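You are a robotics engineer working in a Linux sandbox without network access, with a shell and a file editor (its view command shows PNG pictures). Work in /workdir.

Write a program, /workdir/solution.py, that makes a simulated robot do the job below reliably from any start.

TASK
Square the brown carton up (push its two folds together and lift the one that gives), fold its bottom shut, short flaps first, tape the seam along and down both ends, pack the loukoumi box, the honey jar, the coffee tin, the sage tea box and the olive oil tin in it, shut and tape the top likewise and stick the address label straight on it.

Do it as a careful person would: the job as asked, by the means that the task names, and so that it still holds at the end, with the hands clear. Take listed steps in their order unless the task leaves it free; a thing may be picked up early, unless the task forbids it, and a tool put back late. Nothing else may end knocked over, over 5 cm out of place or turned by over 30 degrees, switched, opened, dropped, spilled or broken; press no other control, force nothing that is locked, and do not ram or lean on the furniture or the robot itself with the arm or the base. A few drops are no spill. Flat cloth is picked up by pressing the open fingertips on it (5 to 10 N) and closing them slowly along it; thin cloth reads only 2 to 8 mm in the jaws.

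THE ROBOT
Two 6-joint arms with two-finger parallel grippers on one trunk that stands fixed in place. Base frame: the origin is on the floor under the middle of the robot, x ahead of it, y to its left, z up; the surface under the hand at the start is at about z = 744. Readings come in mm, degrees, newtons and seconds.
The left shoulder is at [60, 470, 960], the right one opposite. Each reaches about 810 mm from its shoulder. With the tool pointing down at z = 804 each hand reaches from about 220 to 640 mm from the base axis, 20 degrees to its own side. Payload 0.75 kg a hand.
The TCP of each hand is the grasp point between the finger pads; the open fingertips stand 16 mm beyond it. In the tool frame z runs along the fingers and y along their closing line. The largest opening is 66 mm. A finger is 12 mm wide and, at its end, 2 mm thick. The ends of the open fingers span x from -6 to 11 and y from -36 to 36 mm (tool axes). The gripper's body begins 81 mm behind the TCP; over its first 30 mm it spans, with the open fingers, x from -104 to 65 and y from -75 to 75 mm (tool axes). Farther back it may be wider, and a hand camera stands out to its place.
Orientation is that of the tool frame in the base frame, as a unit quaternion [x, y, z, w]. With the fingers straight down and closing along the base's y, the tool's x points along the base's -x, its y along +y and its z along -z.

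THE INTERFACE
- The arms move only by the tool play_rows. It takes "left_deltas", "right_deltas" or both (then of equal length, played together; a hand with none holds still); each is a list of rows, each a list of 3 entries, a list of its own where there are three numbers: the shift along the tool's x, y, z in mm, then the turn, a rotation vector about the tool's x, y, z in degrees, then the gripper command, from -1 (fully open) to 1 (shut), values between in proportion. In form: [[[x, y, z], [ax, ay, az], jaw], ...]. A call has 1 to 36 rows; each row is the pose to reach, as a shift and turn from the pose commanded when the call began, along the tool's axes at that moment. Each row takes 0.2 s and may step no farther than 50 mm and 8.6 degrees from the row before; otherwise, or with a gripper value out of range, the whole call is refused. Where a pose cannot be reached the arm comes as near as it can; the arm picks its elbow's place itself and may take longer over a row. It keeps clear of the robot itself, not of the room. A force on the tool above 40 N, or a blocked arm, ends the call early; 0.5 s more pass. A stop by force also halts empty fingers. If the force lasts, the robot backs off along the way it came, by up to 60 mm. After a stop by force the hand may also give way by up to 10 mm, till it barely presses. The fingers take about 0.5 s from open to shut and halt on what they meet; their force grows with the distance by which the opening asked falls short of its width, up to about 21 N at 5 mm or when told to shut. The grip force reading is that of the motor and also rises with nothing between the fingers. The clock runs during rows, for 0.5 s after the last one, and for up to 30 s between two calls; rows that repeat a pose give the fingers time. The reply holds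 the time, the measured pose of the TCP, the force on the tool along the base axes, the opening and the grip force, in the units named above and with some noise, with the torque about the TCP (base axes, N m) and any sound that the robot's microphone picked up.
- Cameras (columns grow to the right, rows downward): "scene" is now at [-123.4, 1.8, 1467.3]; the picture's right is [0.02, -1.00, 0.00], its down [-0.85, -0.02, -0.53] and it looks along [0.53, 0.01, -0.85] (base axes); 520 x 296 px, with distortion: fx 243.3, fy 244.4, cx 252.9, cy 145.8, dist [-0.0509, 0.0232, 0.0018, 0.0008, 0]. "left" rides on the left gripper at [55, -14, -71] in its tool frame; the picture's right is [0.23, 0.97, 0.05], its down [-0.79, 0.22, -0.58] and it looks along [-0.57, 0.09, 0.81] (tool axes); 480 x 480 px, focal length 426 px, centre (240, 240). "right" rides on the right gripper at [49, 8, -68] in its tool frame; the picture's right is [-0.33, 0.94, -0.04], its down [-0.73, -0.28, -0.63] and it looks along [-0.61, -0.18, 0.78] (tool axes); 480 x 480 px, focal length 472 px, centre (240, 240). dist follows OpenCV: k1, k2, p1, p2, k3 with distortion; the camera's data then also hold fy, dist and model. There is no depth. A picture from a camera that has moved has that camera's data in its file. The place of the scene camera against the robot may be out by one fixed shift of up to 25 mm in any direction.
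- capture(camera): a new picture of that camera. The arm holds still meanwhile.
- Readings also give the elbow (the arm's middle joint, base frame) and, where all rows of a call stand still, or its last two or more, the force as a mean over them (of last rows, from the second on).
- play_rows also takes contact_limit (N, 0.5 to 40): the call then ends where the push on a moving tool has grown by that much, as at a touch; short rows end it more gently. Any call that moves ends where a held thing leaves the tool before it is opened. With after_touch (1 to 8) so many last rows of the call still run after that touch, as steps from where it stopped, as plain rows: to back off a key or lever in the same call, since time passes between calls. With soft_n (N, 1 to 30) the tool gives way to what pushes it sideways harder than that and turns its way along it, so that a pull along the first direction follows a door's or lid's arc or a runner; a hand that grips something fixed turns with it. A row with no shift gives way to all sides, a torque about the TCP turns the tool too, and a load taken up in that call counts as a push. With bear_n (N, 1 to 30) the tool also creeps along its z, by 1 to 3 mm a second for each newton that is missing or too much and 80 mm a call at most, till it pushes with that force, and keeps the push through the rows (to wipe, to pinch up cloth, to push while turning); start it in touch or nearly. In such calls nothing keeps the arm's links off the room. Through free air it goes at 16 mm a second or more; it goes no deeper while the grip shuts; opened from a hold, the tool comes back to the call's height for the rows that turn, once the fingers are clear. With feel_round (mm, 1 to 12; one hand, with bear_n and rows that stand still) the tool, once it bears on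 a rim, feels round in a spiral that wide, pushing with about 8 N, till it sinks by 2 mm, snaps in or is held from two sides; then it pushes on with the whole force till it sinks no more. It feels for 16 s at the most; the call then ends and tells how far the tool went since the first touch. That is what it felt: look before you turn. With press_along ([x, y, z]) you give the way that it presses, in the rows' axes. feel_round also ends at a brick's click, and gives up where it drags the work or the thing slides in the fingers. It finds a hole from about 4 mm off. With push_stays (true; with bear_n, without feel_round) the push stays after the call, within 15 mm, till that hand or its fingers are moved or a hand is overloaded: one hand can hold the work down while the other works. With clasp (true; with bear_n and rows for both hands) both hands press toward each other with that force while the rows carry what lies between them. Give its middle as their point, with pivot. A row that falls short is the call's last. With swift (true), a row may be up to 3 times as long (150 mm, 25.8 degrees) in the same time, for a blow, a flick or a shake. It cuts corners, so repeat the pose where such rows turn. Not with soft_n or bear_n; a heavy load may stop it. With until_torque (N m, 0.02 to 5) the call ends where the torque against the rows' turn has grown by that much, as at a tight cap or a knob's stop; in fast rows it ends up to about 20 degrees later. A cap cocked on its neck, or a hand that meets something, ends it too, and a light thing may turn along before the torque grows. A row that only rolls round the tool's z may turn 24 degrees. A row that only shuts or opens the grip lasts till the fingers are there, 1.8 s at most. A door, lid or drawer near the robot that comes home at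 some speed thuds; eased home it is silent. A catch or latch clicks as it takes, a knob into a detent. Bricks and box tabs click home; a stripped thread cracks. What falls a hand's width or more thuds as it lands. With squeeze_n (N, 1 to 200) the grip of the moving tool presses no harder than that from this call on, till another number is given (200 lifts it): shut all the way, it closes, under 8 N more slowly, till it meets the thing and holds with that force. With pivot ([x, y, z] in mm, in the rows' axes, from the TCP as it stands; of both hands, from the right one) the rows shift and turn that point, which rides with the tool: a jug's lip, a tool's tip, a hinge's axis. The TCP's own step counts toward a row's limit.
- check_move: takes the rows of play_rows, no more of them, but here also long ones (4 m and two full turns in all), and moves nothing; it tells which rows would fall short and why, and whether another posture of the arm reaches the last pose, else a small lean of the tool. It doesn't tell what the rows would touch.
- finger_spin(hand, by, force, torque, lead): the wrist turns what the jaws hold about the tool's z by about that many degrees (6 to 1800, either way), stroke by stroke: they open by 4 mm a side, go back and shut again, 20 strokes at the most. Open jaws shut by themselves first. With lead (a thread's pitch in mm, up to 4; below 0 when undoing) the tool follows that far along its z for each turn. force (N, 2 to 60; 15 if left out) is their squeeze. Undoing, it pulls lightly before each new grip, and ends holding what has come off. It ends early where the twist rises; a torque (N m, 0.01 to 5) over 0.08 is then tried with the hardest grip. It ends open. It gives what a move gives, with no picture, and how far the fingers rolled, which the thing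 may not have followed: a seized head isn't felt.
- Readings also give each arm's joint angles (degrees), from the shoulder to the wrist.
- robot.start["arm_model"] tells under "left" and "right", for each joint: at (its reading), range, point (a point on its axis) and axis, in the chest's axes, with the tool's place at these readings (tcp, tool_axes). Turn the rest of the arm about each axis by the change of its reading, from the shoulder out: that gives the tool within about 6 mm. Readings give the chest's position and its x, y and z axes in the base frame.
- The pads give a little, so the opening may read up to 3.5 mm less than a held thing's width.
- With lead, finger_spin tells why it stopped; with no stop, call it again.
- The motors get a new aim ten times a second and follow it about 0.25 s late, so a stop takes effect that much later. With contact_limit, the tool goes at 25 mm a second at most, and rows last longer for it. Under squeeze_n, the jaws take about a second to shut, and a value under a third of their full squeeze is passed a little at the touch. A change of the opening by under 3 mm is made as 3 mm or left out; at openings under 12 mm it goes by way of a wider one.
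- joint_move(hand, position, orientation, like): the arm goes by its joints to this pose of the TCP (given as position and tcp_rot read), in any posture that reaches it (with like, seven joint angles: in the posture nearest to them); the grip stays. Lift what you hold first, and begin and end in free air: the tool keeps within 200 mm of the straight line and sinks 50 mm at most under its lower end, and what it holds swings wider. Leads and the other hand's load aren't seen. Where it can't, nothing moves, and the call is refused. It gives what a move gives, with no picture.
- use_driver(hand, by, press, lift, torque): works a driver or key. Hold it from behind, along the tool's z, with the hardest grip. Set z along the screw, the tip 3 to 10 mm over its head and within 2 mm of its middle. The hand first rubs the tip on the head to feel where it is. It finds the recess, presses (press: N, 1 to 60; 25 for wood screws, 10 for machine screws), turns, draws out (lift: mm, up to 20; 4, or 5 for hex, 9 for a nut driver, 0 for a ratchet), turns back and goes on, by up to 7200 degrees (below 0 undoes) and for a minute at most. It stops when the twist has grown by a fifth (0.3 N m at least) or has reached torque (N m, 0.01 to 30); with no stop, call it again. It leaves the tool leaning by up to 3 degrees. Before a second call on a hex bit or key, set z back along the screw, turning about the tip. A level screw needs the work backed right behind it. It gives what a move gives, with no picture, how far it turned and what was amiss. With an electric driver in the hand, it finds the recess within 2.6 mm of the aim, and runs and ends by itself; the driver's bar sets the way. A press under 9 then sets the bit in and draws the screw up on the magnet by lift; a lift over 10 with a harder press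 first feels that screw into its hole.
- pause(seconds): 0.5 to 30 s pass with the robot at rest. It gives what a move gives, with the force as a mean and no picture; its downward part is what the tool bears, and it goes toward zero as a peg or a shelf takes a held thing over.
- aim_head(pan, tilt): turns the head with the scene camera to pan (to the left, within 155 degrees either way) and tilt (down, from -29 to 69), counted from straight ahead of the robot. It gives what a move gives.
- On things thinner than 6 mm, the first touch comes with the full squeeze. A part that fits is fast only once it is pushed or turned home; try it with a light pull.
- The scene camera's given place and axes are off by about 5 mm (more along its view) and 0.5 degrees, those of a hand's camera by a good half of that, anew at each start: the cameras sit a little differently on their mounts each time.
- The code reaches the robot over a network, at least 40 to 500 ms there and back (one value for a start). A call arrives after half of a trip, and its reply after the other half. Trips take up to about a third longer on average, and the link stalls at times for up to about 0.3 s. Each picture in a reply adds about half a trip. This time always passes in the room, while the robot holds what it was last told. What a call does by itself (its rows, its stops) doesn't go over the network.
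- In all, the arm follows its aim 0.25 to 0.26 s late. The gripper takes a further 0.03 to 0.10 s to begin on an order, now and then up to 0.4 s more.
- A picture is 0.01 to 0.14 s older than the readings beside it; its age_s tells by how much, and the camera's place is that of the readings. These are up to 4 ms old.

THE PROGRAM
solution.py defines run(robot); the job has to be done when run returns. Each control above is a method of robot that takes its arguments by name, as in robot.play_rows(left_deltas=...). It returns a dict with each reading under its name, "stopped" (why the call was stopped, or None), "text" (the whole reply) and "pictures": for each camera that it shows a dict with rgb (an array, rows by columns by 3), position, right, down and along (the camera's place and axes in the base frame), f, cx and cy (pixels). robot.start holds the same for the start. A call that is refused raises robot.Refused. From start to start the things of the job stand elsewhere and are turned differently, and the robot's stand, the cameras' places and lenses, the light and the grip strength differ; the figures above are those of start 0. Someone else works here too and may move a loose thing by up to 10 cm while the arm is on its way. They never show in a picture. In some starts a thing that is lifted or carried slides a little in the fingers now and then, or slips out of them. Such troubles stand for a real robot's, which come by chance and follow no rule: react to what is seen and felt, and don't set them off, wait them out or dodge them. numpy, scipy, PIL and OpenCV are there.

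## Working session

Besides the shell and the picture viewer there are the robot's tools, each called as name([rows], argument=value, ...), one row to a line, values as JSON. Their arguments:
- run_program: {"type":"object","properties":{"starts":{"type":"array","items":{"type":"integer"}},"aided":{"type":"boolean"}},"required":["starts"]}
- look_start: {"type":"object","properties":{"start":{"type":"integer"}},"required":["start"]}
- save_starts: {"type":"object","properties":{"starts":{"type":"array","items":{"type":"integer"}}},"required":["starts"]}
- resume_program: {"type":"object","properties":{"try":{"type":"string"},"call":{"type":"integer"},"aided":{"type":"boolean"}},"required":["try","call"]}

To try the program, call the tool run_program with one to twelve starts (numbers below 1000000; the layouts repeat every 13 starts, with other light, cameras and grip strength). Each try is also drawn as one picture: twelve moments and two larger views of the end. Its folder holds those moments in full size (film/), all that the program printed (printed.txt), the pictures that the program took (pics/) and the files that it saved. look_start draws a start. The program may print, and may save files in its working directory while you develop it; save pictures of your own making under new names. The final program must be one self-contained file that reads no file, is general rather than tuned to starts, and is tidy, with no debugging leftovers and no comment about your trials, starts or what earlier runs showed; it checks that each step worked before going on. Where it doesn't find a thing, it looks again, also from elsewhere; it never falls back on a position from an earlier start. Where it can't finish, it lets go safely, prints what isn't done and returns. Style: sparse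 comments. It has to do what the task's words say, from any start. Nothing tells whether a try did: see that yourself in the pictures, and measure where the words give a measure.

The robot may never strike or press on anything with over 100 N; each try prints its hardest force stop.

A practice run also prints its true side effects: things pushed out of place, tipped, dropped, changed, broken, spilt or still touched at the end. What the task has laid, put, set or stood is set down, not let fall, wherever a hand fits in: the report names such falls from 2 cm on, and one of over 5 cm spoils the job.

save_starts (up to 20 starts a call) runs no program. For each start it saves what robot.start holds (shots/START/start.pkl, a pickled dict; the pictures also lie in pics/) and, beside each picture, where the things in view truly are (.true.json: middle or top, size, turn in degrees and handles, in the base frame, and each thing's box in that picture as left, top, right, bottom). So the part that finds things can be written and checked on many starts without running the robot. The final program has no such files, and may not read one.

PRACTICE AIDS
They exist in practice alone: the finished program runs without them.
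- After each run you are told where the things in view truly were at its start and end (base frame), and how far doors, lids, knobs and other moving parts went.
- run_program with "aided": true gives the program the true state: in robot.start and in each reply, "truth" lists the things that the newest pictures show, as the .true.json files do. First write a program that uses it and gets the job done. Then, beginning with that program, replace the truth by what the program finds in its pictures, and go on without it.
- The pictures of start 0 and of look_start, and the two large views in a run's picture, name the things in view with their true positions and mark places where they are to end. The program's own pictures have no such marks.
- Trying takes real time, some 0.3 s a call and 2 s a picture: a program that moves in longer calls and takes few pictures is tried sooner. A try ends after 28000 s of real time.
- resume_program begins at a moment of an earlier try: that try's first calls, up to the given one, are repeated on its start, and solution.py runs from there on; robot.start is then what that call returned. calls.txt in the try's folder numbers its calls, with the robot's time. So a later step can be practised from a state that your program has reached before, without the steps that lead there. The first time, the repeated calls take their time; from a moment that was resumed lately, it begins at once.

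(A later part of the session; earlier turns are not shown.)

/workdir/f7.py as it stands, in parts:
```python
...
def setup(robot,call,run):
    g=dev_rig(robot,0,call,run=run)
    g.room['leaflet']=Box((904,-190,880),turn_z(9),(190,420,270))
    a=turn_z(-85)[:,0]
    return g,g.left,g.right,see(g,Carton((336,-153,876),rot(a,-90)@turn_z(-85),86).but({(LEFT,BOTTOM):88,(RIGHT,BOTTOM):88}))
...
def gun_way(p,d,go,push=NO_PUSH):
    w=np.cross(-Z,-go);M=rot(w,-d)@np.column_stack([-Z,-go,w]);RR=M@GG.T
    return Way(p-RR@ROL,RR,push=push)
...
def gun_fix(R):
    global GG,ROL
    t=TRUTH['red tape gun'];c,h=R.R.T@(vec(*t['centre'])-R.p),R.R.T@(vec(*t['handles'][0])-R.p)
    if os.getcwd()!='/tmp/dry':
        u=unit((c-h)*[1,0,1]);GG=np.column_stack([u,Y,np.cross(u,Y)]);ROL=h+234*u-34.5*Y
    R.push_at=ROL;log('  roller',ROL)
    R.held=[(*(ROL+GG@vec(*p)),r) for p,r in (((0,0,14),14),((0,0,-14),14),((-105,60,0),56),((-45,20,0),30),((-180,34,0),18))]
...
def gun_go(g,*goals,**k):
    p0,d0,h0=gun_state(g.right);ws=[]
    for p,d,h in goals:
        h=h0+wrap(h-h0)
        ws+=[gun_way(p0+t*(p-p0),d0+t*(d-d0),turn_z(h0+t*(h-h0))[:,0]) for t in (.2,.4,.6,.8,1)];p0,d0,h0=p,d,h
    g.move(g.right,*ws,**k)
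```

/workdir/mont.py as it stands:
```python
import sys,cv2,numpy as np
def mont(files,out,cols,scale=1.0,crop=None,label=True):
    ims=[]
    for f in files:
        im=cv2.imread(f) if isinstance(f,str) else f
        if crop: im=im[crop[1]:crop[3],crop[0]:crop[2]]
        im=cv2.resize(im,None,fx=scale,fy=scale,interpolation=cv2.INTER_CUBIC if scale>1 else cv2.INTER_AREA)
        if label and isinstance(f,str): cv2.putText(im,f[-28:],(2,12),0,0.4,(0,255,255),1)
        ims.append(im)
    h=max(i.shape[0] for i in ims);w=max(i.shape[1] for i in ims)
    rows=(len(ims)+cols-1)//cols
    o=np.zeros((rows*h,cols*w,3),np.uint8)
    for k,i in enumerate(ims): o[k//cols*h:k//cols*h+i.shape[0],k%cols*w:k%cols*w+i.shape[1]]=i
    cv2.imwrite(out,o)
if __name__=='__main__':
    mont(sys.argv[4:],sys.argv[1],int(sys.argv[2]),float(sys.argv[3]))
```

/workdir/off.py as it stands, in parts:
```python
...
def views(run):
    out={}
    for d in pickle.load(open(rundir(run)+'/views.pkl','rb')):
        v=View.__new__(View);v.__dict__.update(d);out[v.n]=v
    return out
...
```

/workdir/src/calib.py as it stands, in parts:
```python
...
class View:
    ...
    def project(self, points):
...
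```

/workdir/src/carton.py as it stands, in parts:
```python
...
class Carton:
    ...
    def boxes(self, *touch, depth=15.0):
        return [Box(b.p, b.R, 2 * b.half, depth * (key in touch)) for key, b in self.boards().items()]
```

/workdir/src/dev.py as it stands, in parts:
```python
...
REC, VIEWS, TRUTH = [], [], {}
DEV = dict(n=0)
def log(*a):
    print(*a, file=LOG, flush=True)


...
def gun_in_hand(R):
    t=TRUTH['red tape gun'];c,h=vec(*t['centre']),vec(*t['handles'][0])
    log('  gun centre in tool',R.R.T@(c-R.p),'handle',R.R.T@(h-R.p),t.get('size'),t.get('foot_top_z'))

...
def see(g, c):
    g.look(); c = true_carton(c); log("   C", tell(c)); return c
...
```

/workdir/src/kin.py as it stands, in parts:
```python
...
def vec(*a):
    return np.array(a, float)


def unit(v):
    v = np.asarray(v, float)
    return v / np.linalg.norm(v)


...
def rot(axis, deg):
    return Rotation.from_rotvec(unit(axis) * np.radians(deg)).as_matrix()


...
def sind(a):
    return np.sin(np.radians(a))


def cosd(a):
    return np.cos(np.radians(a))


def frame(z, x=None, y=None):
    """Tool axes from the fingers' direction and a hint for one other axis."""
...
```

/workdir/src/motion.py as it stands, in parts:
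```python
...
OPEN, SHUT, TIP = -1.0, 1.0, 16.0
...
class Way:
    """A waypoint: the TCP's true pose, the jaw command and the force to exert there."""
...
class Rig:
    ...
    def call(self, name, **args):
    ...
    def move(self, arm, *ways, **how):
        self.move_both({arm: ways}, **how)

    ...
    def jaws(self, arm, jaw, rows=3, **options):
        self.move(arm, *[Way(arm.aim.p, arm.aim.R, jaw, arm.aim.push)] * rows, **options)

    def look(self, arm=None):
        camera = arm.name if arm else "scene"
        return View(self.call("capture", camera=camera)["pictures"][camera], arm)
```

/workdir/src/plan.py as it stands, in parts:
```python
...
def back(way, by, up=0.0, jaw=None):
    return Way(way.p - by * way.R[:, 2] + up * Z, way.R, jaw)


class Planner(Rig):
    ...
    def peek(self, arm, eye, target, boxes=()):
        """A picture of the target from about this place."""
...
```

View /workdir/v/a.png

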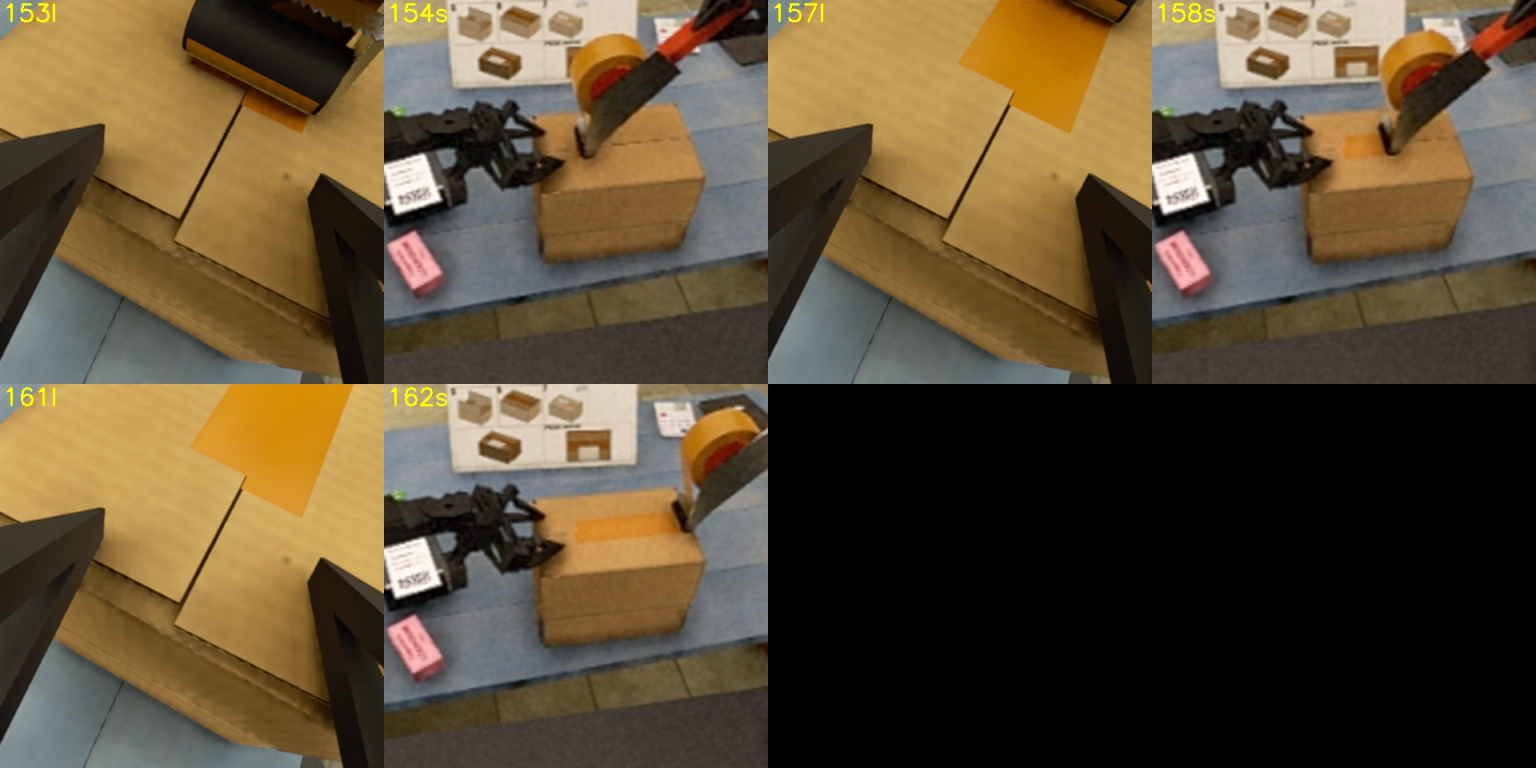

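```bash
cd /workdir && cat > e8.py <<'E'
def main(robot):
    g,L,R,c=setup(robot,160,46);T=g.table
    g.look(R);gun_fix(R)
    g.call('aim_head',pan=-25,tilt=48)
    a,n=c.R[:,0],c.R[:,2];top=c.middle+52.5*Z
    W=lambda s,z,d=-45,f=0,fa=0: gun_way(top+s*a+(12+z)*Z,d,a,-f*Z-fa*a)
    for w in ((122,0,-55,5,0),(132,-4,-60,3,2),(136,-14,-65,0,4),(136,-35,-70,0,4),(136,-65,-70,0,4),(136,-65,-55,0,3),(136,-65,-40,0,3),(142,-65,-25,0,2),(180,-65,-25,0,0)):
        g.move(R,W(*w),step=6,turn=3);g.look();g.look(R);gun_in_hand(R)
    g.move(L,back(L.aim,30,80));see(g,c)
E
./mk f7.py e8.py && python3 dry.py 46 160; grep ' r p' /tmp/dry/log.txt | sed 's/.* q //'; python3 - <<'E'
import pickle
r=pickle.load(open('/workdir/runs/046_start0/rec.pkl','rb'))[-1]['r'];print(r.keys())
E
```

```text
dry ok
[-31.  11.  82.  50. 112. -25.] F [-8.  4. -5.] w 0.0
[-35.  15.  84.  53. 114. -30.] F [-8.  4. -5.] w 0.0
[-37.  20.  85.  55. 116. -35.] F [-8.  4. -5.] w 0.0
[-39.  25.  88.  56. 115. -41.] F [-8.  4. -5.] w 0.0
[-39.  28.  90.  54. 112. -45.] F [-8.  4. -5.] w 0.0
[-33.  13.  90.  48. 106. -35.] F [-8.  4. -5.] w 0.0
[-22.   3.  88.  39. 101. -22.] F [-8.  4. -5.] w 0.0
[-8. -1. 84. 27. 97. -8.] F [-8.  4. -5.] w 0.0
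[-14.   2.  82.  26. 101. -13.] F [-8.  4. -5.] w 0.0
dict_keys(['stopped', 'time_s', 'left_position', 'left_tcp_rot', 'left_ft_force', 'left_moment', 'left_grip_width', 'left_gripper_force', 'left_joint angles', 'left_elbow', 'right_position', 'right_tcp_rot', 'right_ft_force', 'right_moment', 'right_grip_width', 'right_gripper_force', 'right_joint angles', 'right_elbow', "right joints allow a turn about the tool's z of", 'chest position', 'chest axes', 'head pan, tilt', 'heard', 'pictures'])
```

resume_program(try="046_start0", call=160, aided=true)

```text
start 0: the program ran to its end; ended at 318 s after 32 calls; force stops 0; side effects: parcel gun is still touched; picture: runs/047_start0/film.png
truly, at the start (base frame, mm): loukoumi box middle [358.0, 102.0, 761.0], turned 27.0 degrees; brown carton inside top [418.0, -147.0, 828.0], turned -81.0 degrees; honey jar middle [561.0, 271.0, 775.0], turned -93.0 degrees; coffee tin middle [426.0, 236.0, 782.0], turned 5.0 degrees; sage tea box middle [335.0, 230.0, 779.0], turned -167.0 degrees; olive oil tin middle [671.0, 144.0, 782.0], turned -80.0 degrees; address label middle [486.0, 102.0, 819.0], turned -76.0 degrees; brown carton left bottom flap middle [370.0, -115.0, 753.0], turned to 0.0 degrees (shut 90.0, open 0.0); brown carton front bottom flap middle [372.0, -155.0, 746.0], turned to 0.0 degrees (shut 90.0, open 0.0); label feeder middle [511.0, 108.0, 782.0], turned -76.0 degrees; brown carton left wall middle [456.0, -101.0, 753.0], turned to 2.0 degrees (shut 90.0, open 0.0); brown carton back bottom flap middle [398.0, -313.0, 756.0], turned to 0.0 degrees (shut 90.0, open 0.0); brown carton left top flap middle [542.0, -87.0, 753.0], turned to 0.0 degrees (shut 90.0, open 0.0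); brown carton back wall middle [488.0, -298.0, 756.0], turned to 178.0 degrees (shut 90.0, open 0.0); brown carton front top flap middle [552.0, -126.0, 746.0], turned to 0.0 degrees (shut 90.0, open 0.0); brown carton back top flap middle [578.0, -284.0, 756.0], turned to 0.0 degrees (shut 90.0, open 0.0)
truly, at the end (base frame, mm): brown carton middle [339.0, -227.0, 876.0], turned -91.0 degrees; loukoumi box middle [358.0, 102.0, 761.0], turned 27.0 degrees; brown carton inside top [421.0, -228.0, 920.0], turned -91.0 degrees; honey jar middle [561.0, 271.0, 775.0], turned -93.0 degrees; coffee tin middle [426.0, 236.0, 782.0], turned 5.0 degrees; sage tea box middle [335.0, 230.0, 779.0], turned -167.0 degrees; olive oil tin middle [671.0, 144.0, 782.0], turned -80.0 degrees; address label middle [486.0, 102.0, 819.0], turned -76.0 degrees; red tape gun middle [418.0, -426.0, 1023.0], turned 88.0 degrees; brown carton left bottom flap middle [420.0, -150.0, 923.0], turned to 90.0 degrees (shut 90.0, open 0.0); brown carton left wall middle [422.0, -109.0, 876.0], turned to 87.6 degrees (shut 90.0, open 0.0); brown carton front bottom flap middle [380.0, -227.0, 926.0], turned to 90.3 degrees (shut 90.0, open 0.0); brown carton back bottom flap middle [462.0, -235.0, 926.0], turned to 90.3 degrees (shut 90.0, open 0.0); brown carton right bottom flap middle [421.0, -312.0, 923.0], turned to 90.0 degrees (shut 90.0, open 0.0); brown carton left top flap middle [422.0, -109.0, 788.0], turned to -0.0 degrees (shut 90.0, open 0.0); brown carton right wall middle [419.0, -353.0, 876.0], turned to 87.6 degrees (shut 90.0, open 0.0)
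truly, parts that move: brown carton left bottom flap turns from 90 (shut) to 0 (open) degrees: 0 at the start, 0 to 90 on the way, 90 at the end; brown carton front bottom flap turns from 90 (shut) to 0 (open) degrees: 0 at the start, 0 to 90.3 on the way, 90.3 at the end; brown carton left wall turns from 90 (shut) to 0 (open) degrees: 2 at the start, 2 to 87.6 on the way, 87.6 at the end; brown carton back bottom flap turns from 90 (shut) to 0 (open) degrees: 0 at the start, 0 to 90.3 on the way, 90.3 at the end; brown carton left top flap turns from 90 (shut) to 0 (open) degrees: 0 at the start, 0 to 0 on the way, -0 at the end; brown carton back wall turns from 90 (shut) to 0 (open) degrees: 178 at the start, 92.4 to 178 on the way, 92.4 at the end; brown carton front top flap turns from 90 (shut) to 0 (open) degrees: 0 at the start, 0 to 0 on the way, -0 at the end; brown carton back top flap turns from 90 (shut) to 0 (open) degrees: 0 at the start, 0 to 0 on the way, 0 at the end
```

```bash
cd /workdir && ./lq | tail -32; Z=1.0 python3 sheet.py last s 164 999 5 0.6
```

```text
 C mid [421 -231 876] yaw -91  open 88 B[90, 90, 90, 90] T[0, 0, 0, 0]
 roller [20.6 -32.5 236.7]
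164 r p [411 -528 1101] e [-0.7 0.8 -2.6]  F [0 1 2] w 21.7
 gun centre in tool [4.6 19.9 97.5] handle [-5.6 1.7 4.4] [923.0, 1200.0]
167 r p [410 -552 1082] e [-1.6 0.6 -1.9]  F [0 0 -1] w 21.7
 gun centre in tool [3.9 17.3 97.6] handle [-5.8 2 5 ] [914.0, 1180.0]
170 r p [409 -568 1059] e [-2.4 0.8 3.1]  F [1 -2 -0] w 21.7
 gun centre in tool [3.9 16.2 97.8] handle [-5.7 1.5 5.1] [912.0, 1157.0]
173 r p [409 -576 1019] e [-1.5 2.5 2 ]  F [1 -1 -1] w 22.0
 gun centre in tool [3.8 13.2 100.1] handle [-5.8 1.5 6 ] [881.0, 1115.0]
176 r p [409 -577 989] e [-1.6 1.9 2.1]  F [1 -0 -1] w 22.0
 gun centre in tool [4.2 14.2 99.2] handle [-6 2.2 5.4] [853.0, 1086.0]
179 r p [411 -540 1041] e [-0.7 2.5 2.3]  F [0 -2 -9] w 22.0
 gun centre in tool [4.5 14.4 99.4] handle [-5.7 2.4 5.5] [854.0, 1140.0]
182 r p [412 -491 1081] e [0.1 3.4 2.3]  F [2 -2 -8] w 22.0
 gun centre in tool [4.5 14.7 98.3] handle [-5.5 2.2 4.7] [856.0, 1176.0]
185 r p [411 -444 1106] e [-1 0 1.8]  F [1 -3 -6] w 22.0
 gun centre in tool [3.9 14.6 97.3] handle [-5.2 3 3.5] [859.0, 1191.0]
188 r p [411 -481 1105] e [-1.1 1.2 0.4]  F [-9 4 -9] w 22.0
 gun centre in tool [4.2 14.5 97.6] handle [-5.8 3 3.1] [857.0, 1189.0]
191 l p [411 -97 1037] e [-0.3 0.4 2.5]  F [1 -1 -6] w 65.7
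 C mid [421 -231 876] yaw -91  open 88 B[90, 90, 90, 90] T[0, 0, 0, 0]
10
```

View /workdir/v/a.png

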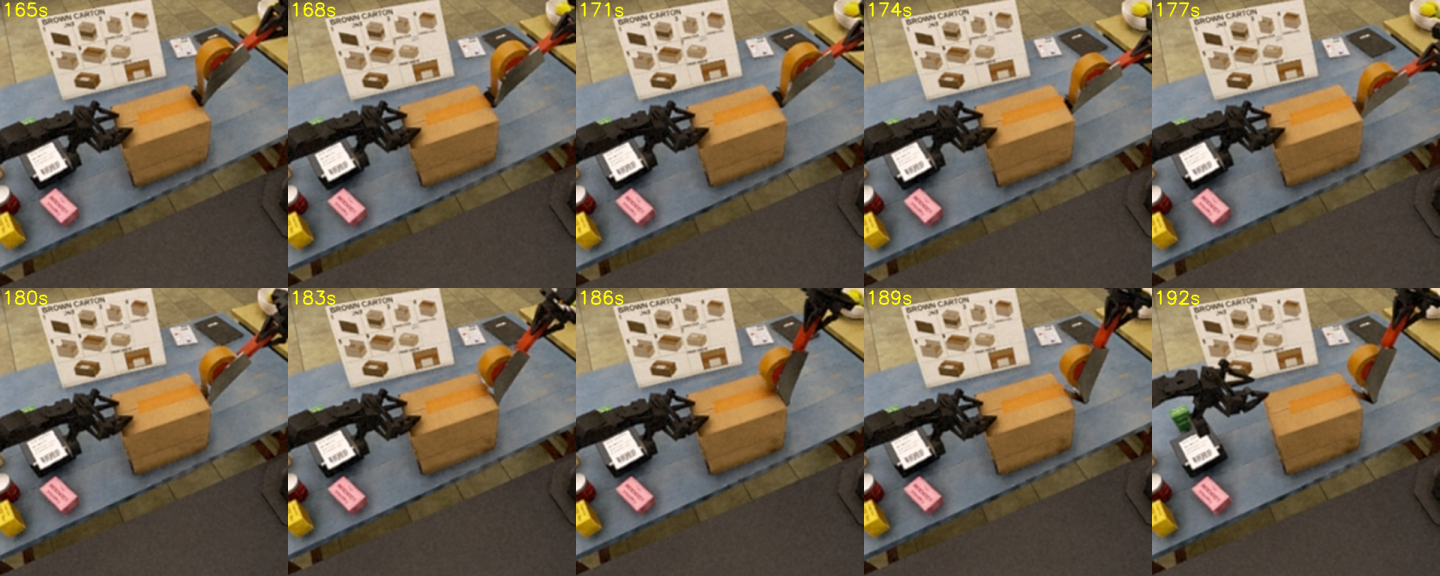

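```bash
cd /workdir && cat > zoom.py <<'E'
"""zoom.py RUN x,y,z halfwidth_px n1 n2 ..."""
from off import *
V=views(sys.argv[1]);p=vec(*map(float,sys.argv[2].split(',')));w=int(sys.argv[3]);ims=[]
for n in sys.argv[4:]:
    v=V[int(n)];u=v.project(p)[0];k=w if not v.hand else min(240,w*4)
    if v.hand: u=np.clip(u,k,480-k)
    im=cv2.resize(cv2.getRectSubPix(v.rgb[:,:,::-1].copy(),(2*k,2*k),tuple(u)),(480,480),interpolation=cv2.INTER_CUBIC)
    im=(255*(im/255.)**0.75).astype(np.uint8);cv2.putText(im,n,(3,26),0,1,(0,255,255),2);ims.append(im)
mont(ims,'/workdir/v/a.png',min(4,len(ims)),.75)
E
python3 zoom.py last 420,-360,910 30 177 186 192 190
```

```text
(no output)
```

View /workdir/v/a.png

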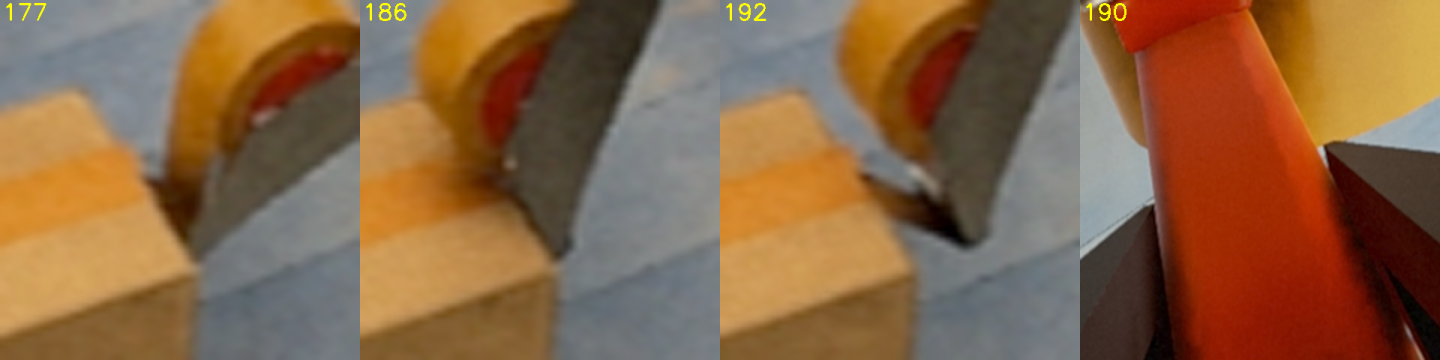

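```bash
cd /workdir && cat >> f7.py <<'E'
def gun_put(g,centre,yaw):
    R,T=g.right,g.table
    u=vec(cosd(yaw),sind(yaw),0);v=np.cross(Z,u);h=vec(*centre,T)-92*u-16.5*v
    RR=lambda k:frame(u*sind(k)-Z*cosd(k),y=v)
    gun_go(g,(vec(430,-520,T+60),-10,-90),(h+45*Z-90*X,0,yaw-90))
    g.move(R,Way(h+255*Z-150*u,RR(35)),Way(h+205*Z-110*u,RR(45)),step=10)
    R.load,R.load_at=2,vec(-40,16,40)
    g.move(R,Way(h+150*Z-45*u,RR(45)),Way(h+90*Z-10*u,RR(45)),Way(h+32*Z,RR(45)),step=8)
    R.load,R.held,R.push_at=0,[],np.zeros(3)
    g.jaws(R,OPEN);g.move(R,Way(h+130*Z,RR(40)));g.look(R);log(TRUTH['red tape gun'])
E
cat > e8.py <<'E'
def main(robot):
    g,L,R,c=setup(robot,191,47);T=g.table
    g.look(R);gun_fix(R)
    a,n=c.R[:,0],c.R[:,2];top=c.middle+52.5*Z
    gun_put(g,(618,-587),40)
    g.peek(R,top+300*a+80*Z,top+124*a-20*Z,c.boxes());log([k for k in TRUTH if 'flap' not in k])
    p=vec(700,-540,T+30);g.peek(R,p+vec(-60,-20,200),p,c.boxes())
    p=vec(900,-190,T+130);g.peek(R,vec(640,-280,T+270),p,c.boxes())
E
./mk f7.py e8.py && python3 dry.py 47 191
```

```text
dry ok
```

resume_program(try="047_start0", call=191, aided=true)

```text
start 0: the program ran to its end; ended at 344 s after 14 calls; force stops 0; side effects: none; picture: runs/048_start0/film.png
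truly, at the start (base frame, mm): loukoumi box middle [358.0, 102.0, 761.0], turned 27.0 degrees; brown carton inside top [418.0, -147.0, 828.0], turned -81.0 degrees; honey jar middle [561.0, 271.0, 775.0], turned -93.0 degrees; coffee tin middle [426.0, 236.0, 782.0], turned 5.0 degrees; sage tea box middle [335.0, 230.0, 779.0], turned -167.0 degrees; olive oil tin middle [671.0, 144.0, 782.0], turned -80.0 degrees; address label middle [486.0, 102.0, 819.0], turned -76.0 degrees; brown carton left bottom flap middle [370.0, -115.0, 753.0], turned to 0.0 degrees (shut 90.0, open 0.0); brown carton front bottom flap middle [372.0, -155.0, 746.0], turned to 0.0 degrees (shut 90.0, open 0.0); label feeder middle [511.0, 108.0, 782.0], turned -76.0 degrees; brown carton left wall middle [456.0, -101.0, 753.0], turned to 2.0 degrees (shut 90.0, open 0.0); brown carton back bottom flap middle [398.0, -313.0, 756.0], turned to 0.0 degrees (shut 90.0, open 0.0); brown carton left top flap middle [542.0, -87.0, 753.0], turned to 0.0 degrees (shut 90.0, open 0.0); brown carton back wall middle [488.0, -298.0, 756.0], turned to 178.0 degrees (shut 90.0, open 0.0); brown carton front top flap middle [552.0, -126.0, 746.0], turned to 0.0 degrees (shut 90.0, open 0.0); brown carton back top flap middle [578.0, -284.0, 756.0], turned to 0.0 degrees (shut 90.0, open 0.0)
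truly, at the end (base frame, mm): brown carton middle [339.0, -227.0, 876.0], turned -91.0 degrees; loukoumi box middle [358.0, 102.0, 761.0], turned 27.0 degrees; brown carton inside top [421.0, -228.0, 920.0], turned -91.0 degrees; honey jar middle [561.0, 271.0, 775.0], turned -93.0 degrees; coffee tin middle [426.0, 236.0, 782.0], turned 5.0 degrees; sage tea box middle [335.0, 230.0, 779.0], turned -167.0 degrees; olive oil tin middle [671.0, 144.0, 782.0], turned -80.0 degrees; address label middle [486.0, 102.0, 819.0], turned -76.0 degrees; brown carton left bottom flap middle [420.0, -150.0, 923.0], turned to 90.0 degrees (shut 90.0, open 0.0); brown carton left wall middle [422.0, -109.0, 876.0], turned to 87.6 degrees (shut 90.0, open 0.0); brown carton front bottom flap middle [380.0, -227.0, 926.0], turned to 90.3 degrees (shut 90.0, open 0.0); brown carton back bottom flap middle [462.0, -235.0, 926.0], turned to 90.3 degrees (shut 90.0, open 0.0); leaflet middle [904.0, -190.0, 877.0], turned -94.0 degrees; brown carton left top flap middle [422.0, -109.0, 788.0], turned to -0.0 degrees (shut 90.0, open 0.0); brown carton front top flap middle [339.0, -227.0, 784.0], turned to -0.0 degrees (shut 90.0, open 0.0); label feeder middle [511.0, 108.0, 782.0], turned -76.0 degrees
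truly, parts that move: brown carton left bottom flap turns from 90 (shut) to 0 (open) degrees: 0 at the start, 0 to 90 on the way, 90 at the end; brown carton front bottom flap turns from 90 (shut) to 0 (open) degrees: 0 at the start, 0 to 90.3 on the way, 90.3 at the end; brown carton left wall turns from 90 (shut) to 0 (open) degrees: 2 at the start, 2 to 87.6 on the way, 87.6 at the end; brown carton back bottom flap turns from 90 (shut) to 0 (open) degrees: 0 at the start, 0 to 90.3 on the way, 90.3 at the end; brown carton left top flap turns from 90 (shut) to 0 (open) degrees: 0 at the start, 0 to 0 on the way, -0 at the end; brown carton back wall turns from 90 (shut) to 0 (open) degrees: 178 at the start, 92.4 to 178 on the way, 92.4 at the end; brown carton front top flap turns from 90 (shut) to 0 (open) degrees: 0 at the start, 0 to 0 on the way, -0 at the end; brown carton back top flap turns from 90 (shut) to 0 (open) degrees: 0 at the start, 0 to 0 on the way, 0 at the end
```

```bash
cd /workdir && ./lq | tail -32; python3 sheet.py last r 200 999 3 1
```

```text
 C mid [421 -231 876] yaw -91  open 88 B[90, 90, 90, 90] T[0, 0, 0, 0]
 roller [18.5 -32.1 237 ]
194 !! ['heard: snap']
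194 r p [441 -638 1027] e [-1.8 -0.1 0.3]  F [-9 5 -8] w 22.0
195 r p [473 -733 959] e [-0.9 -3.5 9.5]  F [0 -3 5] w 22.0
196 r p [558 -663 780] e [-0.4 -4.1 4.2]  F [-9 4 3] w 22.0
197 r p [559 -659 779] e [1.1 -0.4 2.5]  F [-8 6 4] w 65.4
198 r p [559 -659 877] e [1 0.3 2.6]  F [1 -0 -6] w 65.4
{'name': 'red tape gun', 'centre': [618.0, -589.0, 773.0], 'size': [307.0, 125.0, 58.0], 'yaw': 41.0, 'tilt': 0, 'foot_top_z': [744.0, 802.0], 'handles': [[558.0, -663.0, 773.0]], 'n': 199}
200 r p [410 -459 965] e [-0.3 0.8 -0.8]  F [10 -1 -1] w 65.4
['brown carton', 'loukoumi box', 'brown carton inside', 'honey jar', 'coffee tin', 'sage tea box', 'olive oil tin', 'address label', 'red tape gun', 'brown carton left wall', 'brown carton back wall', 'label feeder', 'brown carton right wall']
202 r p [655 -554 894] e [-1.6 1.5 2.7]  F [-16 0 1] w 65.4
204 r p [707 -260 973] e [-2.1 2.1 3 ]  F [16 11 -4] w 65.4
3
```

View /workdir/v/a.png

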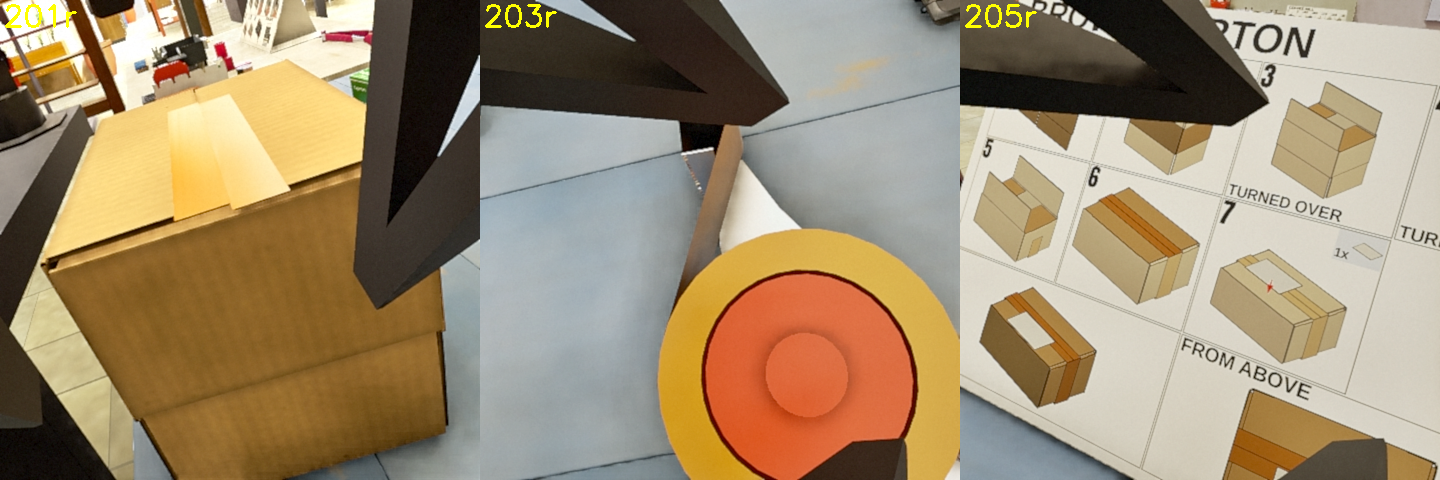

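```bash
cd /workdir && cat > e8.py <<'E'
def main(robot):
    g,L,R,c=setup(robot,160,46);T=g.table
    g.look(R);gun_fix(R)
    g.call('aim_head',pan=-25,tilt=48)
    a,n=c.R[:,0],c.R[:,2];top=c.middle+52.5*Z
    W=lambda s,z,d=-45,f=0,fa=0: gun_way(top+s*a+(12+z)*Z,d,a,-f*Z-fa*a)
    for w in ((122,0,-55,5,0),(132,-4,-60,3,2),(134,-14,-65,0,4),(132,-24,-70,0,5),(130,-34,-70,0,6),(128,-44,-70,0,7),(126,-65,-70,0,7),(130,-65,-55,0,3),(132,-65,-40,0,3),(138,-65,-25,0,2),(145,-65,-10,0,2),(160,-65,-10),(180,-65,-10),(200,-65,-10),(220,-65,-10),(250,-65,-10)):
        g.move(R,W(*w),step=6,turn=3);g.look();g.look(R);t=TRUTH['red tape gun'];cc,h=vec(*t['centre']),vec(*t['handles'][0]);k=rot(n,-18.3)@unit(cc-h)*236.5+h-top;k2=rot(n,18.3)@unit(cc-h)*236.5+h-top;log(w,(k2@a).round(),k2[2].round(),(k@a).round(),k[2].round(),TRUTH['brown carton']['centre'])
    gun_put(g,(618,-587),40)
    g.peek(R,top+300*a+80*Z,top+124*a-20*Z,c.boxes())
E
./mk f7.py e8.py && python3 dry.py 46 160
```

```text
dry ok
```

resume_program(try="046_start0", call=160, aided=true)

```text
start 0: the program ran to its end; ended at 346 s after 59 calls; force stops 0; side effects: gift carton back bottom is still touched; gift carton front bottom is still touched; picture: runs/049_start0/film.png
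truly, at the start (base frame, mm): loukoumi box middle [358.0, 102.0, 761.0], turned 27.0 degrees; brown carton inside top [418.0, -147.0, 828.0], turned -81.0 degrees; honey jar middle [561.0, 271.0, 775.0], turned -93.0 degrees; coffee tin middle [426.0, 236.0, 782.0], turned 5.0 degrees; sage tea box middle [335.0, 230.0, 779.0], turned -167.0 degrees; olive oil tin middle [671.0, 144.0, 782.0], turned -80.0 degrees; address label middle [486.0, 102.0, 819.0], turned -76.0 degrees; brown carton left bottom flap middle [370.0, -115.0, 753.0], turned to 0.0 degrees (shut 90.0, open 0.0); brown carton front bottom flap middle [372.0, -155.0, 746.0], turned to 0.0 degrees (shut 90.0, open 0.0); label feeder middle [511.0, 108.0, 782.0], turned -76.0 degrees; brown carton left wall middle [456.0, -101.0, 753.0], turned to 2.0 degrees (shut 90.0, open 0.0); brown carton back bottom flap middle [398.0, -313.0, 756.0], turned to 0.0 degrees (shut 90.0, open 0.0); brown carton left top flap middle [542.0, -87.0, 753.0], turned to 0.0 degrees (shut 90.0, open 0.0); brown carton back wall middle [488.0, -298.0, 756.0], turned to 178.0 degrees (shut 90.0, open 0.0); brown carton front top flap middle [552.0, -126.0, 746.0], turned to 0.0 degrees (shut 90.0, open 0.0); brown carton back top flap middle [578.0, -284.0, 756.0], turned to 0.0 degrees (shut 90.0, open 0.0)
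truly, at the end (base frame, mm): brown carton middle [339.0, -227.0, 876.0], turned -91.0 degrees; loukoumi box middle [358.0, 102.0, 761.0], turned 27.0 degrees; brown carton inside top [421.0, -228.0, 920.0], turned -91.0 degrees; honey jar middle [561.0, 271.0, 775.0], turned -93.0 degrees; coffee tin middle [426.0, 236.0, 782.0], turned 5.0 degrees; sage tea box middle [335.0, 230.0, 779.0], turned -167.0 degrees; olive oil tin middle [671.0, 144.0, 782.0], turned -80.0 degrees; address label middle [486.0, 102.0, 819.0], turned -76.0 degrees; brown carton left bottom flap middle [420.0, -150.0, 923.0], turned to 90.0 degrees (shut 90.0, open 0.0); brown carton left wall middle [422.0, -109.0, 876.0], turned to 87.6 degrees (shut 90.0, open 0.0); brown carton front bottom flap middle [380.0, -227.0, 926.0], turned to 90.3 degrees (shut 90.0, open 0.0); brown carton back bottom flap middle [462.0, -235.0, 926.0], turned to 90.3 degrees (shut 90.0, open 0.0); brown carton right wall middle [419.0, -353.0, 876.0], turned to 87.6 degrees (shut 90.0, open 0.0); brown carton left top flap middle [422.0, -109.0, 788.0], turned to -0.0 degrees (shut 90.0, open 0.0); brown carton right bottom flap middle [421.0, -312.0, 923.0], turned to 90.0 degrees (shut 90.0, open 0.0); brown carton back wall middle [503.0, -235.0, 876.0], turned to 92.4 degrees (shut 90.0, open 0.0)
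truly, parts that move: brown carton left bottom flap turns from 90 (shut) to 0 (open) degrees: 0 at the start, 0 to 90 on the way, 90 at the end; brown carton front bottom flap turns from 90 (shut) to 0 (open) degrees: 0 at the start, 0 to 90.3 on the way, 90.3 at the end; brown carton left wall turns from 90 (shut) to 0 (open) degrees: 2 at the start, 2 to 87.6 on the way, 87.6 at the end; brown carton back bottom flap turns from 90 (shut) to 0 (open) degrees: 0 at the start, 0 to 90.3 on the way, 90.3 at the end; brown carton left top flap turns from 90 (shut) to 0 (open) degrees: 0 at the start, 0 to 0 on the way, -0 at the end; brown carton back wall turns from 90 (shut) to 0 (open) degrees: 178 at the start, 92.4 to 178 on the way, 92.4 at the end; brown carton front top flap turns from 90 (shut) to 0 (open) degrees: 0 at the start, 0 to 0 on the way, -0 at the end; brown carton back top flap turns from 90 (shut) to 0 (open) degrees: 0 at the start, 0 to 1.2 on the way, 1.2 at the end
```

```bash
cd /workdir && ./lq | cut -c1-100| tail -50; python3 sheet.py last r 217 999 3 1
```

```text
 C mid [421 -231 876] yaw -91  open 88 B[90, 90, 90, 90] T[0, 0, 0, 0]
 roller [20.6 -32.5 236.7]
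164 r p [411 -527 1101] e [-0.4 2.1 -2.3]  F [-1 3 1] w 21.7
(122, 0, -55, 5, 0) 57.0 147.0 118.0 12.0 [339.0, -227.0, 876.0]
167 r p [409 -552 1081] e [-2.3 0.5 -2.3]  F [-3 2 -3] w 21.7
(132, -4, -60, 3, 2) 80.0 142.0 133.0 3.0 [339.0, -227.0, 876.0]
170 r p [408 -567 1060] e [-2.5 -1 3 ]  F [2 -4 0] w 21.7
(134, -14, -65, 0, 4) 96.0 146.0 134.0 2.0 [339.0, -227.0, 876.0]
173 !! ['heard: rip']
173 r p [409 -573 1031] e [-1.8 2.2 2.7]  F [1 -1 -1] w 22.4
(132, -24, -70, 0, 5) 100.0 120.0 136.0 -24.0 [339.0, -227.0, 876.0]
176 r p [409 -572 1020] e [-1.7 0.9 1.7]  F [1 -2 -1] w 22.8
(130, -34, -70, 0, 6) 99.0 109.0 135.0 -35.0 [339.0, -227.0, 876.0]
179 r p [409 -570 1010] e [-1.7 1 1.9]  F [0 -2 0] w 22.8
(128, -44, -70, 0, 7) 97.0 94.0 136.0 -49.0 [339.0, -227.0, 876.0]
182 r p [409 -569 990] e [-1.9 -0.4 2.8]  F [1 -3 -0] w 22.8
(126, -65, -70, 0, 7) 97.0 74.0 136.0 -69.0 [339.0, -227.0, 876.0]
185 r p [411 -534 1040] e [-0.2 2.7 1.8]  F [1 -2 -9] w 22.8
(130, -65, -55, 0, 3) 67.0 60.0 143.0 -67.0 [339.0, -227.0, 876.0]
188 r p [411 -487 1081] e [-0.5 3.3 2.1]  F [2 -1 -8] w 22.8
(132, -65, -40, 0, 3) 41.0 41.0 148.0 -62.0 [339.0, -227.0, 876.0]
191 r p [412 -439 1107] e [-0.7 0.9 2.1]  F [2 -3 -7] w 22.8
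(138, -65, -25, 0, 2) 29.0 18.0 158.0 -55.0 [339.0, -227.0, 876.0]
194 r p [414 -391 1121] e [1.1 -6.3 5.6]  F [-8 -5 -3] w 22.8
(145, -65, -10, 0, 2) 31.0 -9.0 175.0 -45.0 [339.0, -227.0, 876.0]
197 r p [411 -400 1116] e [-1.7 0.5 1 ]  F [10 2 1] w 22.8
(160, -65, -10) 39.0 -15.0 183.0 -50.0 [339.0, -227.0, 876.0]
200 r p [411 -418 1115] e [-1.4 1.9 -0.7]  F [11 2 -0] w 22.8
(180, -65, -10) 56.0 -16.0 200.0 -52.0 [339.0, -227.0, 876.0]
203 !! ['heard: snap']
203 r p [411 -439 1115] e [-1.2 1.6 -0.1]  F [10 1 -1] w 22.8
(200, -65, -10) 76.0 -14.0 220.0 -51.0 [339.0, -227.0, 876.0]
206 r p [410 -459 1115] e [-2.1 1.2 -0.2]  F [-6 1 -10] w 22.8
(220, -65, -10) 97.0 -15.0 241.0 -51.0 [339.0, -227.0, 876.0]
209 r p [412 -490 1116] e [-0.1 0.5 0.5]  F [-9 1 -10] w 22.8
(250, -65, -10) 128.0 -15.0 272.0 -51.0 [339.0, -227.0, 876.0]
212 r p [440 -638 1028] e [-2.3 -0.3 1.1]  F [-8 3 -6] w 22.8
213 r p [473 -733 959] e [-0.7 -3 9.9]  F [-2 -2 4] w 22.0
214 r p [559 -661 780] e [1.1 -2.5 4.2]  F [-9 5 3] w 22.0
215 r p [560 -659 779] e [2.3 -0.3 2.8]  F [-5 2 4] w 65.4
216 r p [559 -659 876] e [0.7 -0 1.7]  F [-1 0 -5] w 65.4
{'name': 'red tape gun', 'centre': [620.0, -587.0, 773.0], 'size': [307.0, 125.0, 58.0], 'yaw': 41.0
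218 r p [408 -460 966] e [-2.2 -0.5 0.7]  F [10 -2 -1] w 65.4
2
```

View /workdir/v/a.png

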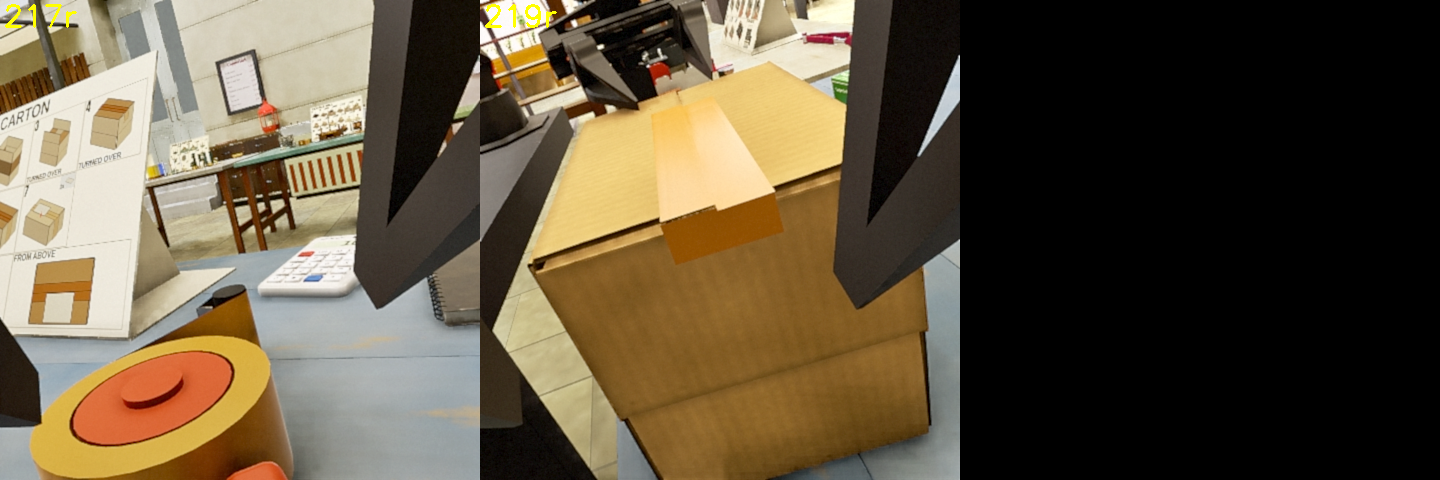

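```bash
cd /workdir && cat >> f7.py <<'E'
def gun_probe(g,c,seq):
    R=g.right;a,n=c.R[:,0],c.R[:,2];top=c.middle+52.5*Z
    W=lambda s,z,d=-45,f=0,fa=0,o=0,yaw=0: gun_way(top+s*a+(12+z)*Z+o*n,d,rot(Z,yaw)@a,-f*Z-fa*a)
    for w in seq:
        g.move(R,W(*w),step=6,turn=4);heard=REC[-1]['r'].get('heard');g.look();g.look(R);t=TRUTH['red tape gun'];cc,h=vec(*t['centre']),vec(*t['handles'][0])
        k=rot(n,-18.3)@unit(cc-h)*236.5+h-top;u=rot(n,-10)@unit(cc-h)
        log('@',DEV['n']-2,w,'s %.0f z %.0f o %.0f d %.0f'%(k@a,k[2]-12,k@n,-np.degrees(np.arctan2(-u@a,-u[2]))),R.width,R.force.round(),heard or '')
E
cat > e8.py <<'E'
def main(robot):
    g,L,R,c=setup(robot,152,46);T=g.table
    g.look(R);gun_fix(R)
    g.call('aim_head',pan=-25,tilt=48)
    gun_probe(g,c,[(-50,8),(30,8),(30,2),(30,0,-45,1),(30,0,-45,3),(30,0,-45,6),(-10,0,-45,6),(30,8),(50,8,-45,0,0,18),(50,0,-45,6,0,18),(50,0,-45,6,0,13),(50,0,-45,6,0,8),(50,0,-45,6,0,0),(70,0,-65,5),(90,0,-80,4),(110,0,-92,4),(122,0,-88,4),(134,-8,-88,1,2),(134,-24,-88,0,4),(132,-44,-88,0,6),(130,-64,-88,0,6),(130,-84,-88,0,6),(150,-84,-85),(180,-84,-80),(210,-84,-80),(240,-84,-75),(240,-84,-30)])
    gun_put(g,(618,-587),40)
    a,n=c.R[:,0],c.R[:,2];top=c.middle+52.5*Z
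    g.peek(R,top+300*a+80*Z,top+124*a-20*Z,c.boxes())
E
./mk f7.py e8.py && python3 dry.py 46 152
```

```text
['225 r p [ 418. -636.  953.] e [ 1.1 -2.3 21.6] [-1.2 -2.5  0.2] q [-45.  42.  77.  54. 120. -49.] F [ 4. -1.  4.] w 0.0', '228 r p [ 417. -665.  942.] e [ 0.7 -2.  10.9] [-0.  -1.4  0.1] q [-48.  48.  69.  54. 124. -47.] F [ 4. -1.  4.] w 0.0'] 
```

```bash
cd /workdir && sed -i 's/(180,-84,-80),(210,-84,-80),(240,-84,-75)/(180,-84,-70),(210,-84,-60),(240,-84,-50)/' e8.py && ./mk f7.py e8.py && python3 dry.py 46 152
```

```text
dry ok
```

resume_program(try="046_start0", call=152, aided=true)

```text
start 0: the program ran to its end; ended at 359 s after 92 calls; force stops 0; side effects: gift carton back bottom is still touched; gift carton front bottom is still touched; picture: runs/050_start0/film.png
truly, at the start (base frame, mm): loukoumi box middle [358.0, 102.0, 761.0], turned 27.0 degrees; brown carton inside top [418.0, -147.0, 828.0], turned -81.0 degrees; honey jar middle [561.0, 271.0, 775.0], turned -93.0 degrees; coffee tin middle [426.0, 236.0, 782.0], turned 5.0 degrees; sage tea box middle [335.0, 230.0, 779.0], turned -167.0 degrees; olive oil tin middle [671.0, 144.0, 782.0], turned -80.0 degrees; address label middle [486.0, 102.0, 819.0], turned -76.0 degrees; brown carton left bottom flap middle [370.0, -115.0, 753.0], turned to 0.0 degrees (shut 90.0, open 0.0); brown carton front bottom flap middle [372.0, -155.0, 746.0], turned to 0.0 degrees (shut 90.0, open 0.0); label feeder middle [511.0, 108.0, 782.0], turned -76.0 degrees; brown carton left wall middle [456.0, -101.0, 753.0], turned to 2.0 degrees (shut 90.0, open 0.0); brown carton back bottom flap middle [398.0, -313.0, 756.0], turned to 0.0 degrees (shut 90.0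, open 0.0); brown carton left top flap middle [542.0, -87.0, 753.0], turned to 0.0 degrees (shut 90.0, open 0.0); brown carton back wall middle [488.0, -298.0, 756.0], turned to 178.0 degrees (shut 90.0, open 0.0); brown carton front top flap middle [552.0, -126.0, 746.0], turned to 0.0 degrees (shut 90.0, open 0.0); brown carton back top flap middle [578.0, -284.0, 756.0], turned to 0.0 degrees (shut 90.0, open 0.0)
truly, at the end (base frame, mm): brown carton middle [339.0, -227.0, 876.0], turned -91.0 degrees; loukoumi box middle [358.0, 102.0, 761.0], turned 27.0 degrees; brown carton inside top [421.0, -228.0, 920.0], turned -91.0 degrees; honey jar middle [561.0, 271.0, 775.0], turned -93.0 degrees; coffee tin middle [426.0, 236.0, 782.0], turned 5.0 degrees; sage tea box middle [335.0, 230.0, 779.0], turned -167.0 degrees; olive oil tin middle [671.0, 144.0, 782.0], turned -80.0 degrees; address label middle [486.0, 102.0, 819.0], turned -76.0 degrees; brown carton left bottom flap middle [420.0, -150.0, 923.0], turned to 90.0 degrees (shut 90.0, open 0.0); brown carton left wall middle [422.0, -109.0, 876.0], turned to 87.6 degrees (shut 90.0, open 0.0); brown carton front bottom flap middle [380.0, -227.0, 926.0], turned to 90.3 degrees (shut 90.0, open 0.0); brown carton back bottom flap middle [462.0, -235.0, 926.0], turned to 90.3 degrees (shut 90.0, open 0.0); brown carton right wall middle [419.0, -353.0, 876.0], turned to 87.6 degrees (shut 90.0, open 0.0); brown carton left top flap middle [422.0, -109.0, 788.0], turned to -0.0 degrees (shut 90.0, open 0.0); brown carton right bottom flap middle [421.0, -312.0, 923.0], turned to 90.0 degrees (shut 90.0, open 0.0); brown carton back wall middle [502.0, -235.0, 876.0], turned to 92.4 degrees (shut 90.0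, open 0.0)
truly, parts that move: brown carton left bottom flap turns from 90 (shut) to 0 (open) degrees: 0 at the start, 0 to 90 on the way, 90 at the end; brown carton front bottom flap turns from 90 (shut) to 0 (open) degrees: 0 at the start, 0 to 90.3 on the way, 90.3 at the end; brown carton left wall turns from 90 (shut) to 0 (open) degrees: 2 at the start, 2 to 87.6 on the way, 87.6 at the end; brown carton back bottom flap turns from 90 (shut) to 0 (open) degrees: 0 at the start, 0 to 90.3 on the way, 90.3 at the end; brown carton left top flap turns from 90 (shut) to 0 (open) degrees: 0 at the start, 0 to 0 on the way, -0 at the end; brown carton back wall turns from 90 (shut) to 0 (open) degrees: 178 at the start, 92.4 to 178 on the way, 92.4 at the end; brown carton front top flap turns from 90 (shut) to 0 (open) degrees: 0 at the start, 0 to 0 on the way, 0 at the end; brown carton back top flap turns from 90 (shut) to 0 (open) degrees: 0 at the start, 0 to 0 on the way, 0 at the end
```

```bash
cd /workdir && ./lq | grep -e '^@' -e Trou -e snap; python3 sheet.py last r 243 999 3 1
```

```text
@ 156 (-50, 8) s -48 z 8 o 1 d -45 21.7 [-2 -0 -10] 
@ 159 (30, 8) s 31 z 6 o 1 d -45 21.7 [-9 2 -9] 
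@ 162 (30, 2) s 28 z 1 o 2 d -45 21.7 [3 0 -0] 
@ 165 (30, 0, -45, 1) s 28 z 1 o 3 d -45 21.7 [4 -2 2] 
168 !! ['heard: snap, rip']
@ 168 (30, 0, -45, 3) s 29 z -0 o 2 d -45 21.7 [1 -1 2] snap, rip
@ 171 (30, 0, -45, 6) s 29 z 1 o 2 d -46 21.7 [1 -0 5] 
@ 174 (-10, 0, -45, 6) s -9 z 1 o 3 d -46 21.7 [9 -3 6] rip
@ 177 (30, 8) s 30 z 6 o -0 d -45 21.7 [-9 2 -9] 
@ 180 (50, 8, -45, 0, 0, 18) s 51 z 7 o 18 d -45 21.7 [-9 3 -9] 
@ 183 (50, 0, -45, 6, 0, 18) s 48 z -0 o 21 d -46 22.0 [7 -2 8] 
@ 186 (50, 0, -45, 6, 0, 13) s 45 z 1 o 16 d -47 21.7 [11 -2 4] 
189 !! ['heard: snap, rip']
@ 189 (50, 0, -45, 6, 0, 8) s 47 z 1 o 12 d -46 21.7 [11 -2 4] snap, rip
@ 192 (50, 0, -45, 6, 0, 0) s 47 z 1 o 3 d -46 21.7 [10 -2 3] 
@ 195 (70, 0, -65, 5) s 66 z 1 o 0 d -67 21.7 [2 0 2] rip
@ 198 (90, 0, -80, 4) s 88 z -0 o 2 d -81 21.7 [-8 6 -2] 
@ 201 (110, 0, -92, 4) s 107 z 1 o 2 d -93 21.7 [-6 7 1] 
@ 204 (122, 0, -88, 4) s 120 z 2 o 2 d -89 21.7 [2 -0 -8] 
@ 207 (134, -8, -88, 1, 2) s 132 z -8 o 3 d -88 21.7 [-6 7 -1] 
@ 210 (134, -24, -88, 0, 4) s 137 z -27 o 3 d -87 21.7 [-2 0 -0] 
@ 213 (132, -44, -88, 0, 6) s 136 z -54 o 6 d -85 22.0 [0 -5 0] 
216 !! ['heard: snap']
@ 216 (130, -64, -88, 0, 6) s 137 z -85 o 9 d -82 22.8 [0 -4 -1] snap
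@ 219 (130, -84, -88, 0, 6) s 137 z -104 o 9 d -82 22.8 [-6 2 1] 
@ 222 (150, -84, -85) s 156 z -106 o 6 d -79 22.8 [2 0 -10] 
@ 225 (180, -84, -70) s 191 z -103 o 8 d -64 22.8 [2 -1 -9] 
@ 228 (210, -84, -60) s 226 z -102 o 9 d -54 22.8 [0 -2 -9] 
@ 231 (240, -84, -50) s 259 z -97 o 9 d -44 22.8 [1 -2 -10] 
@ 234 (240, -84, -30) s 261 z -90 o 8 d -24 22.8 [11 -8 0] 
1
```

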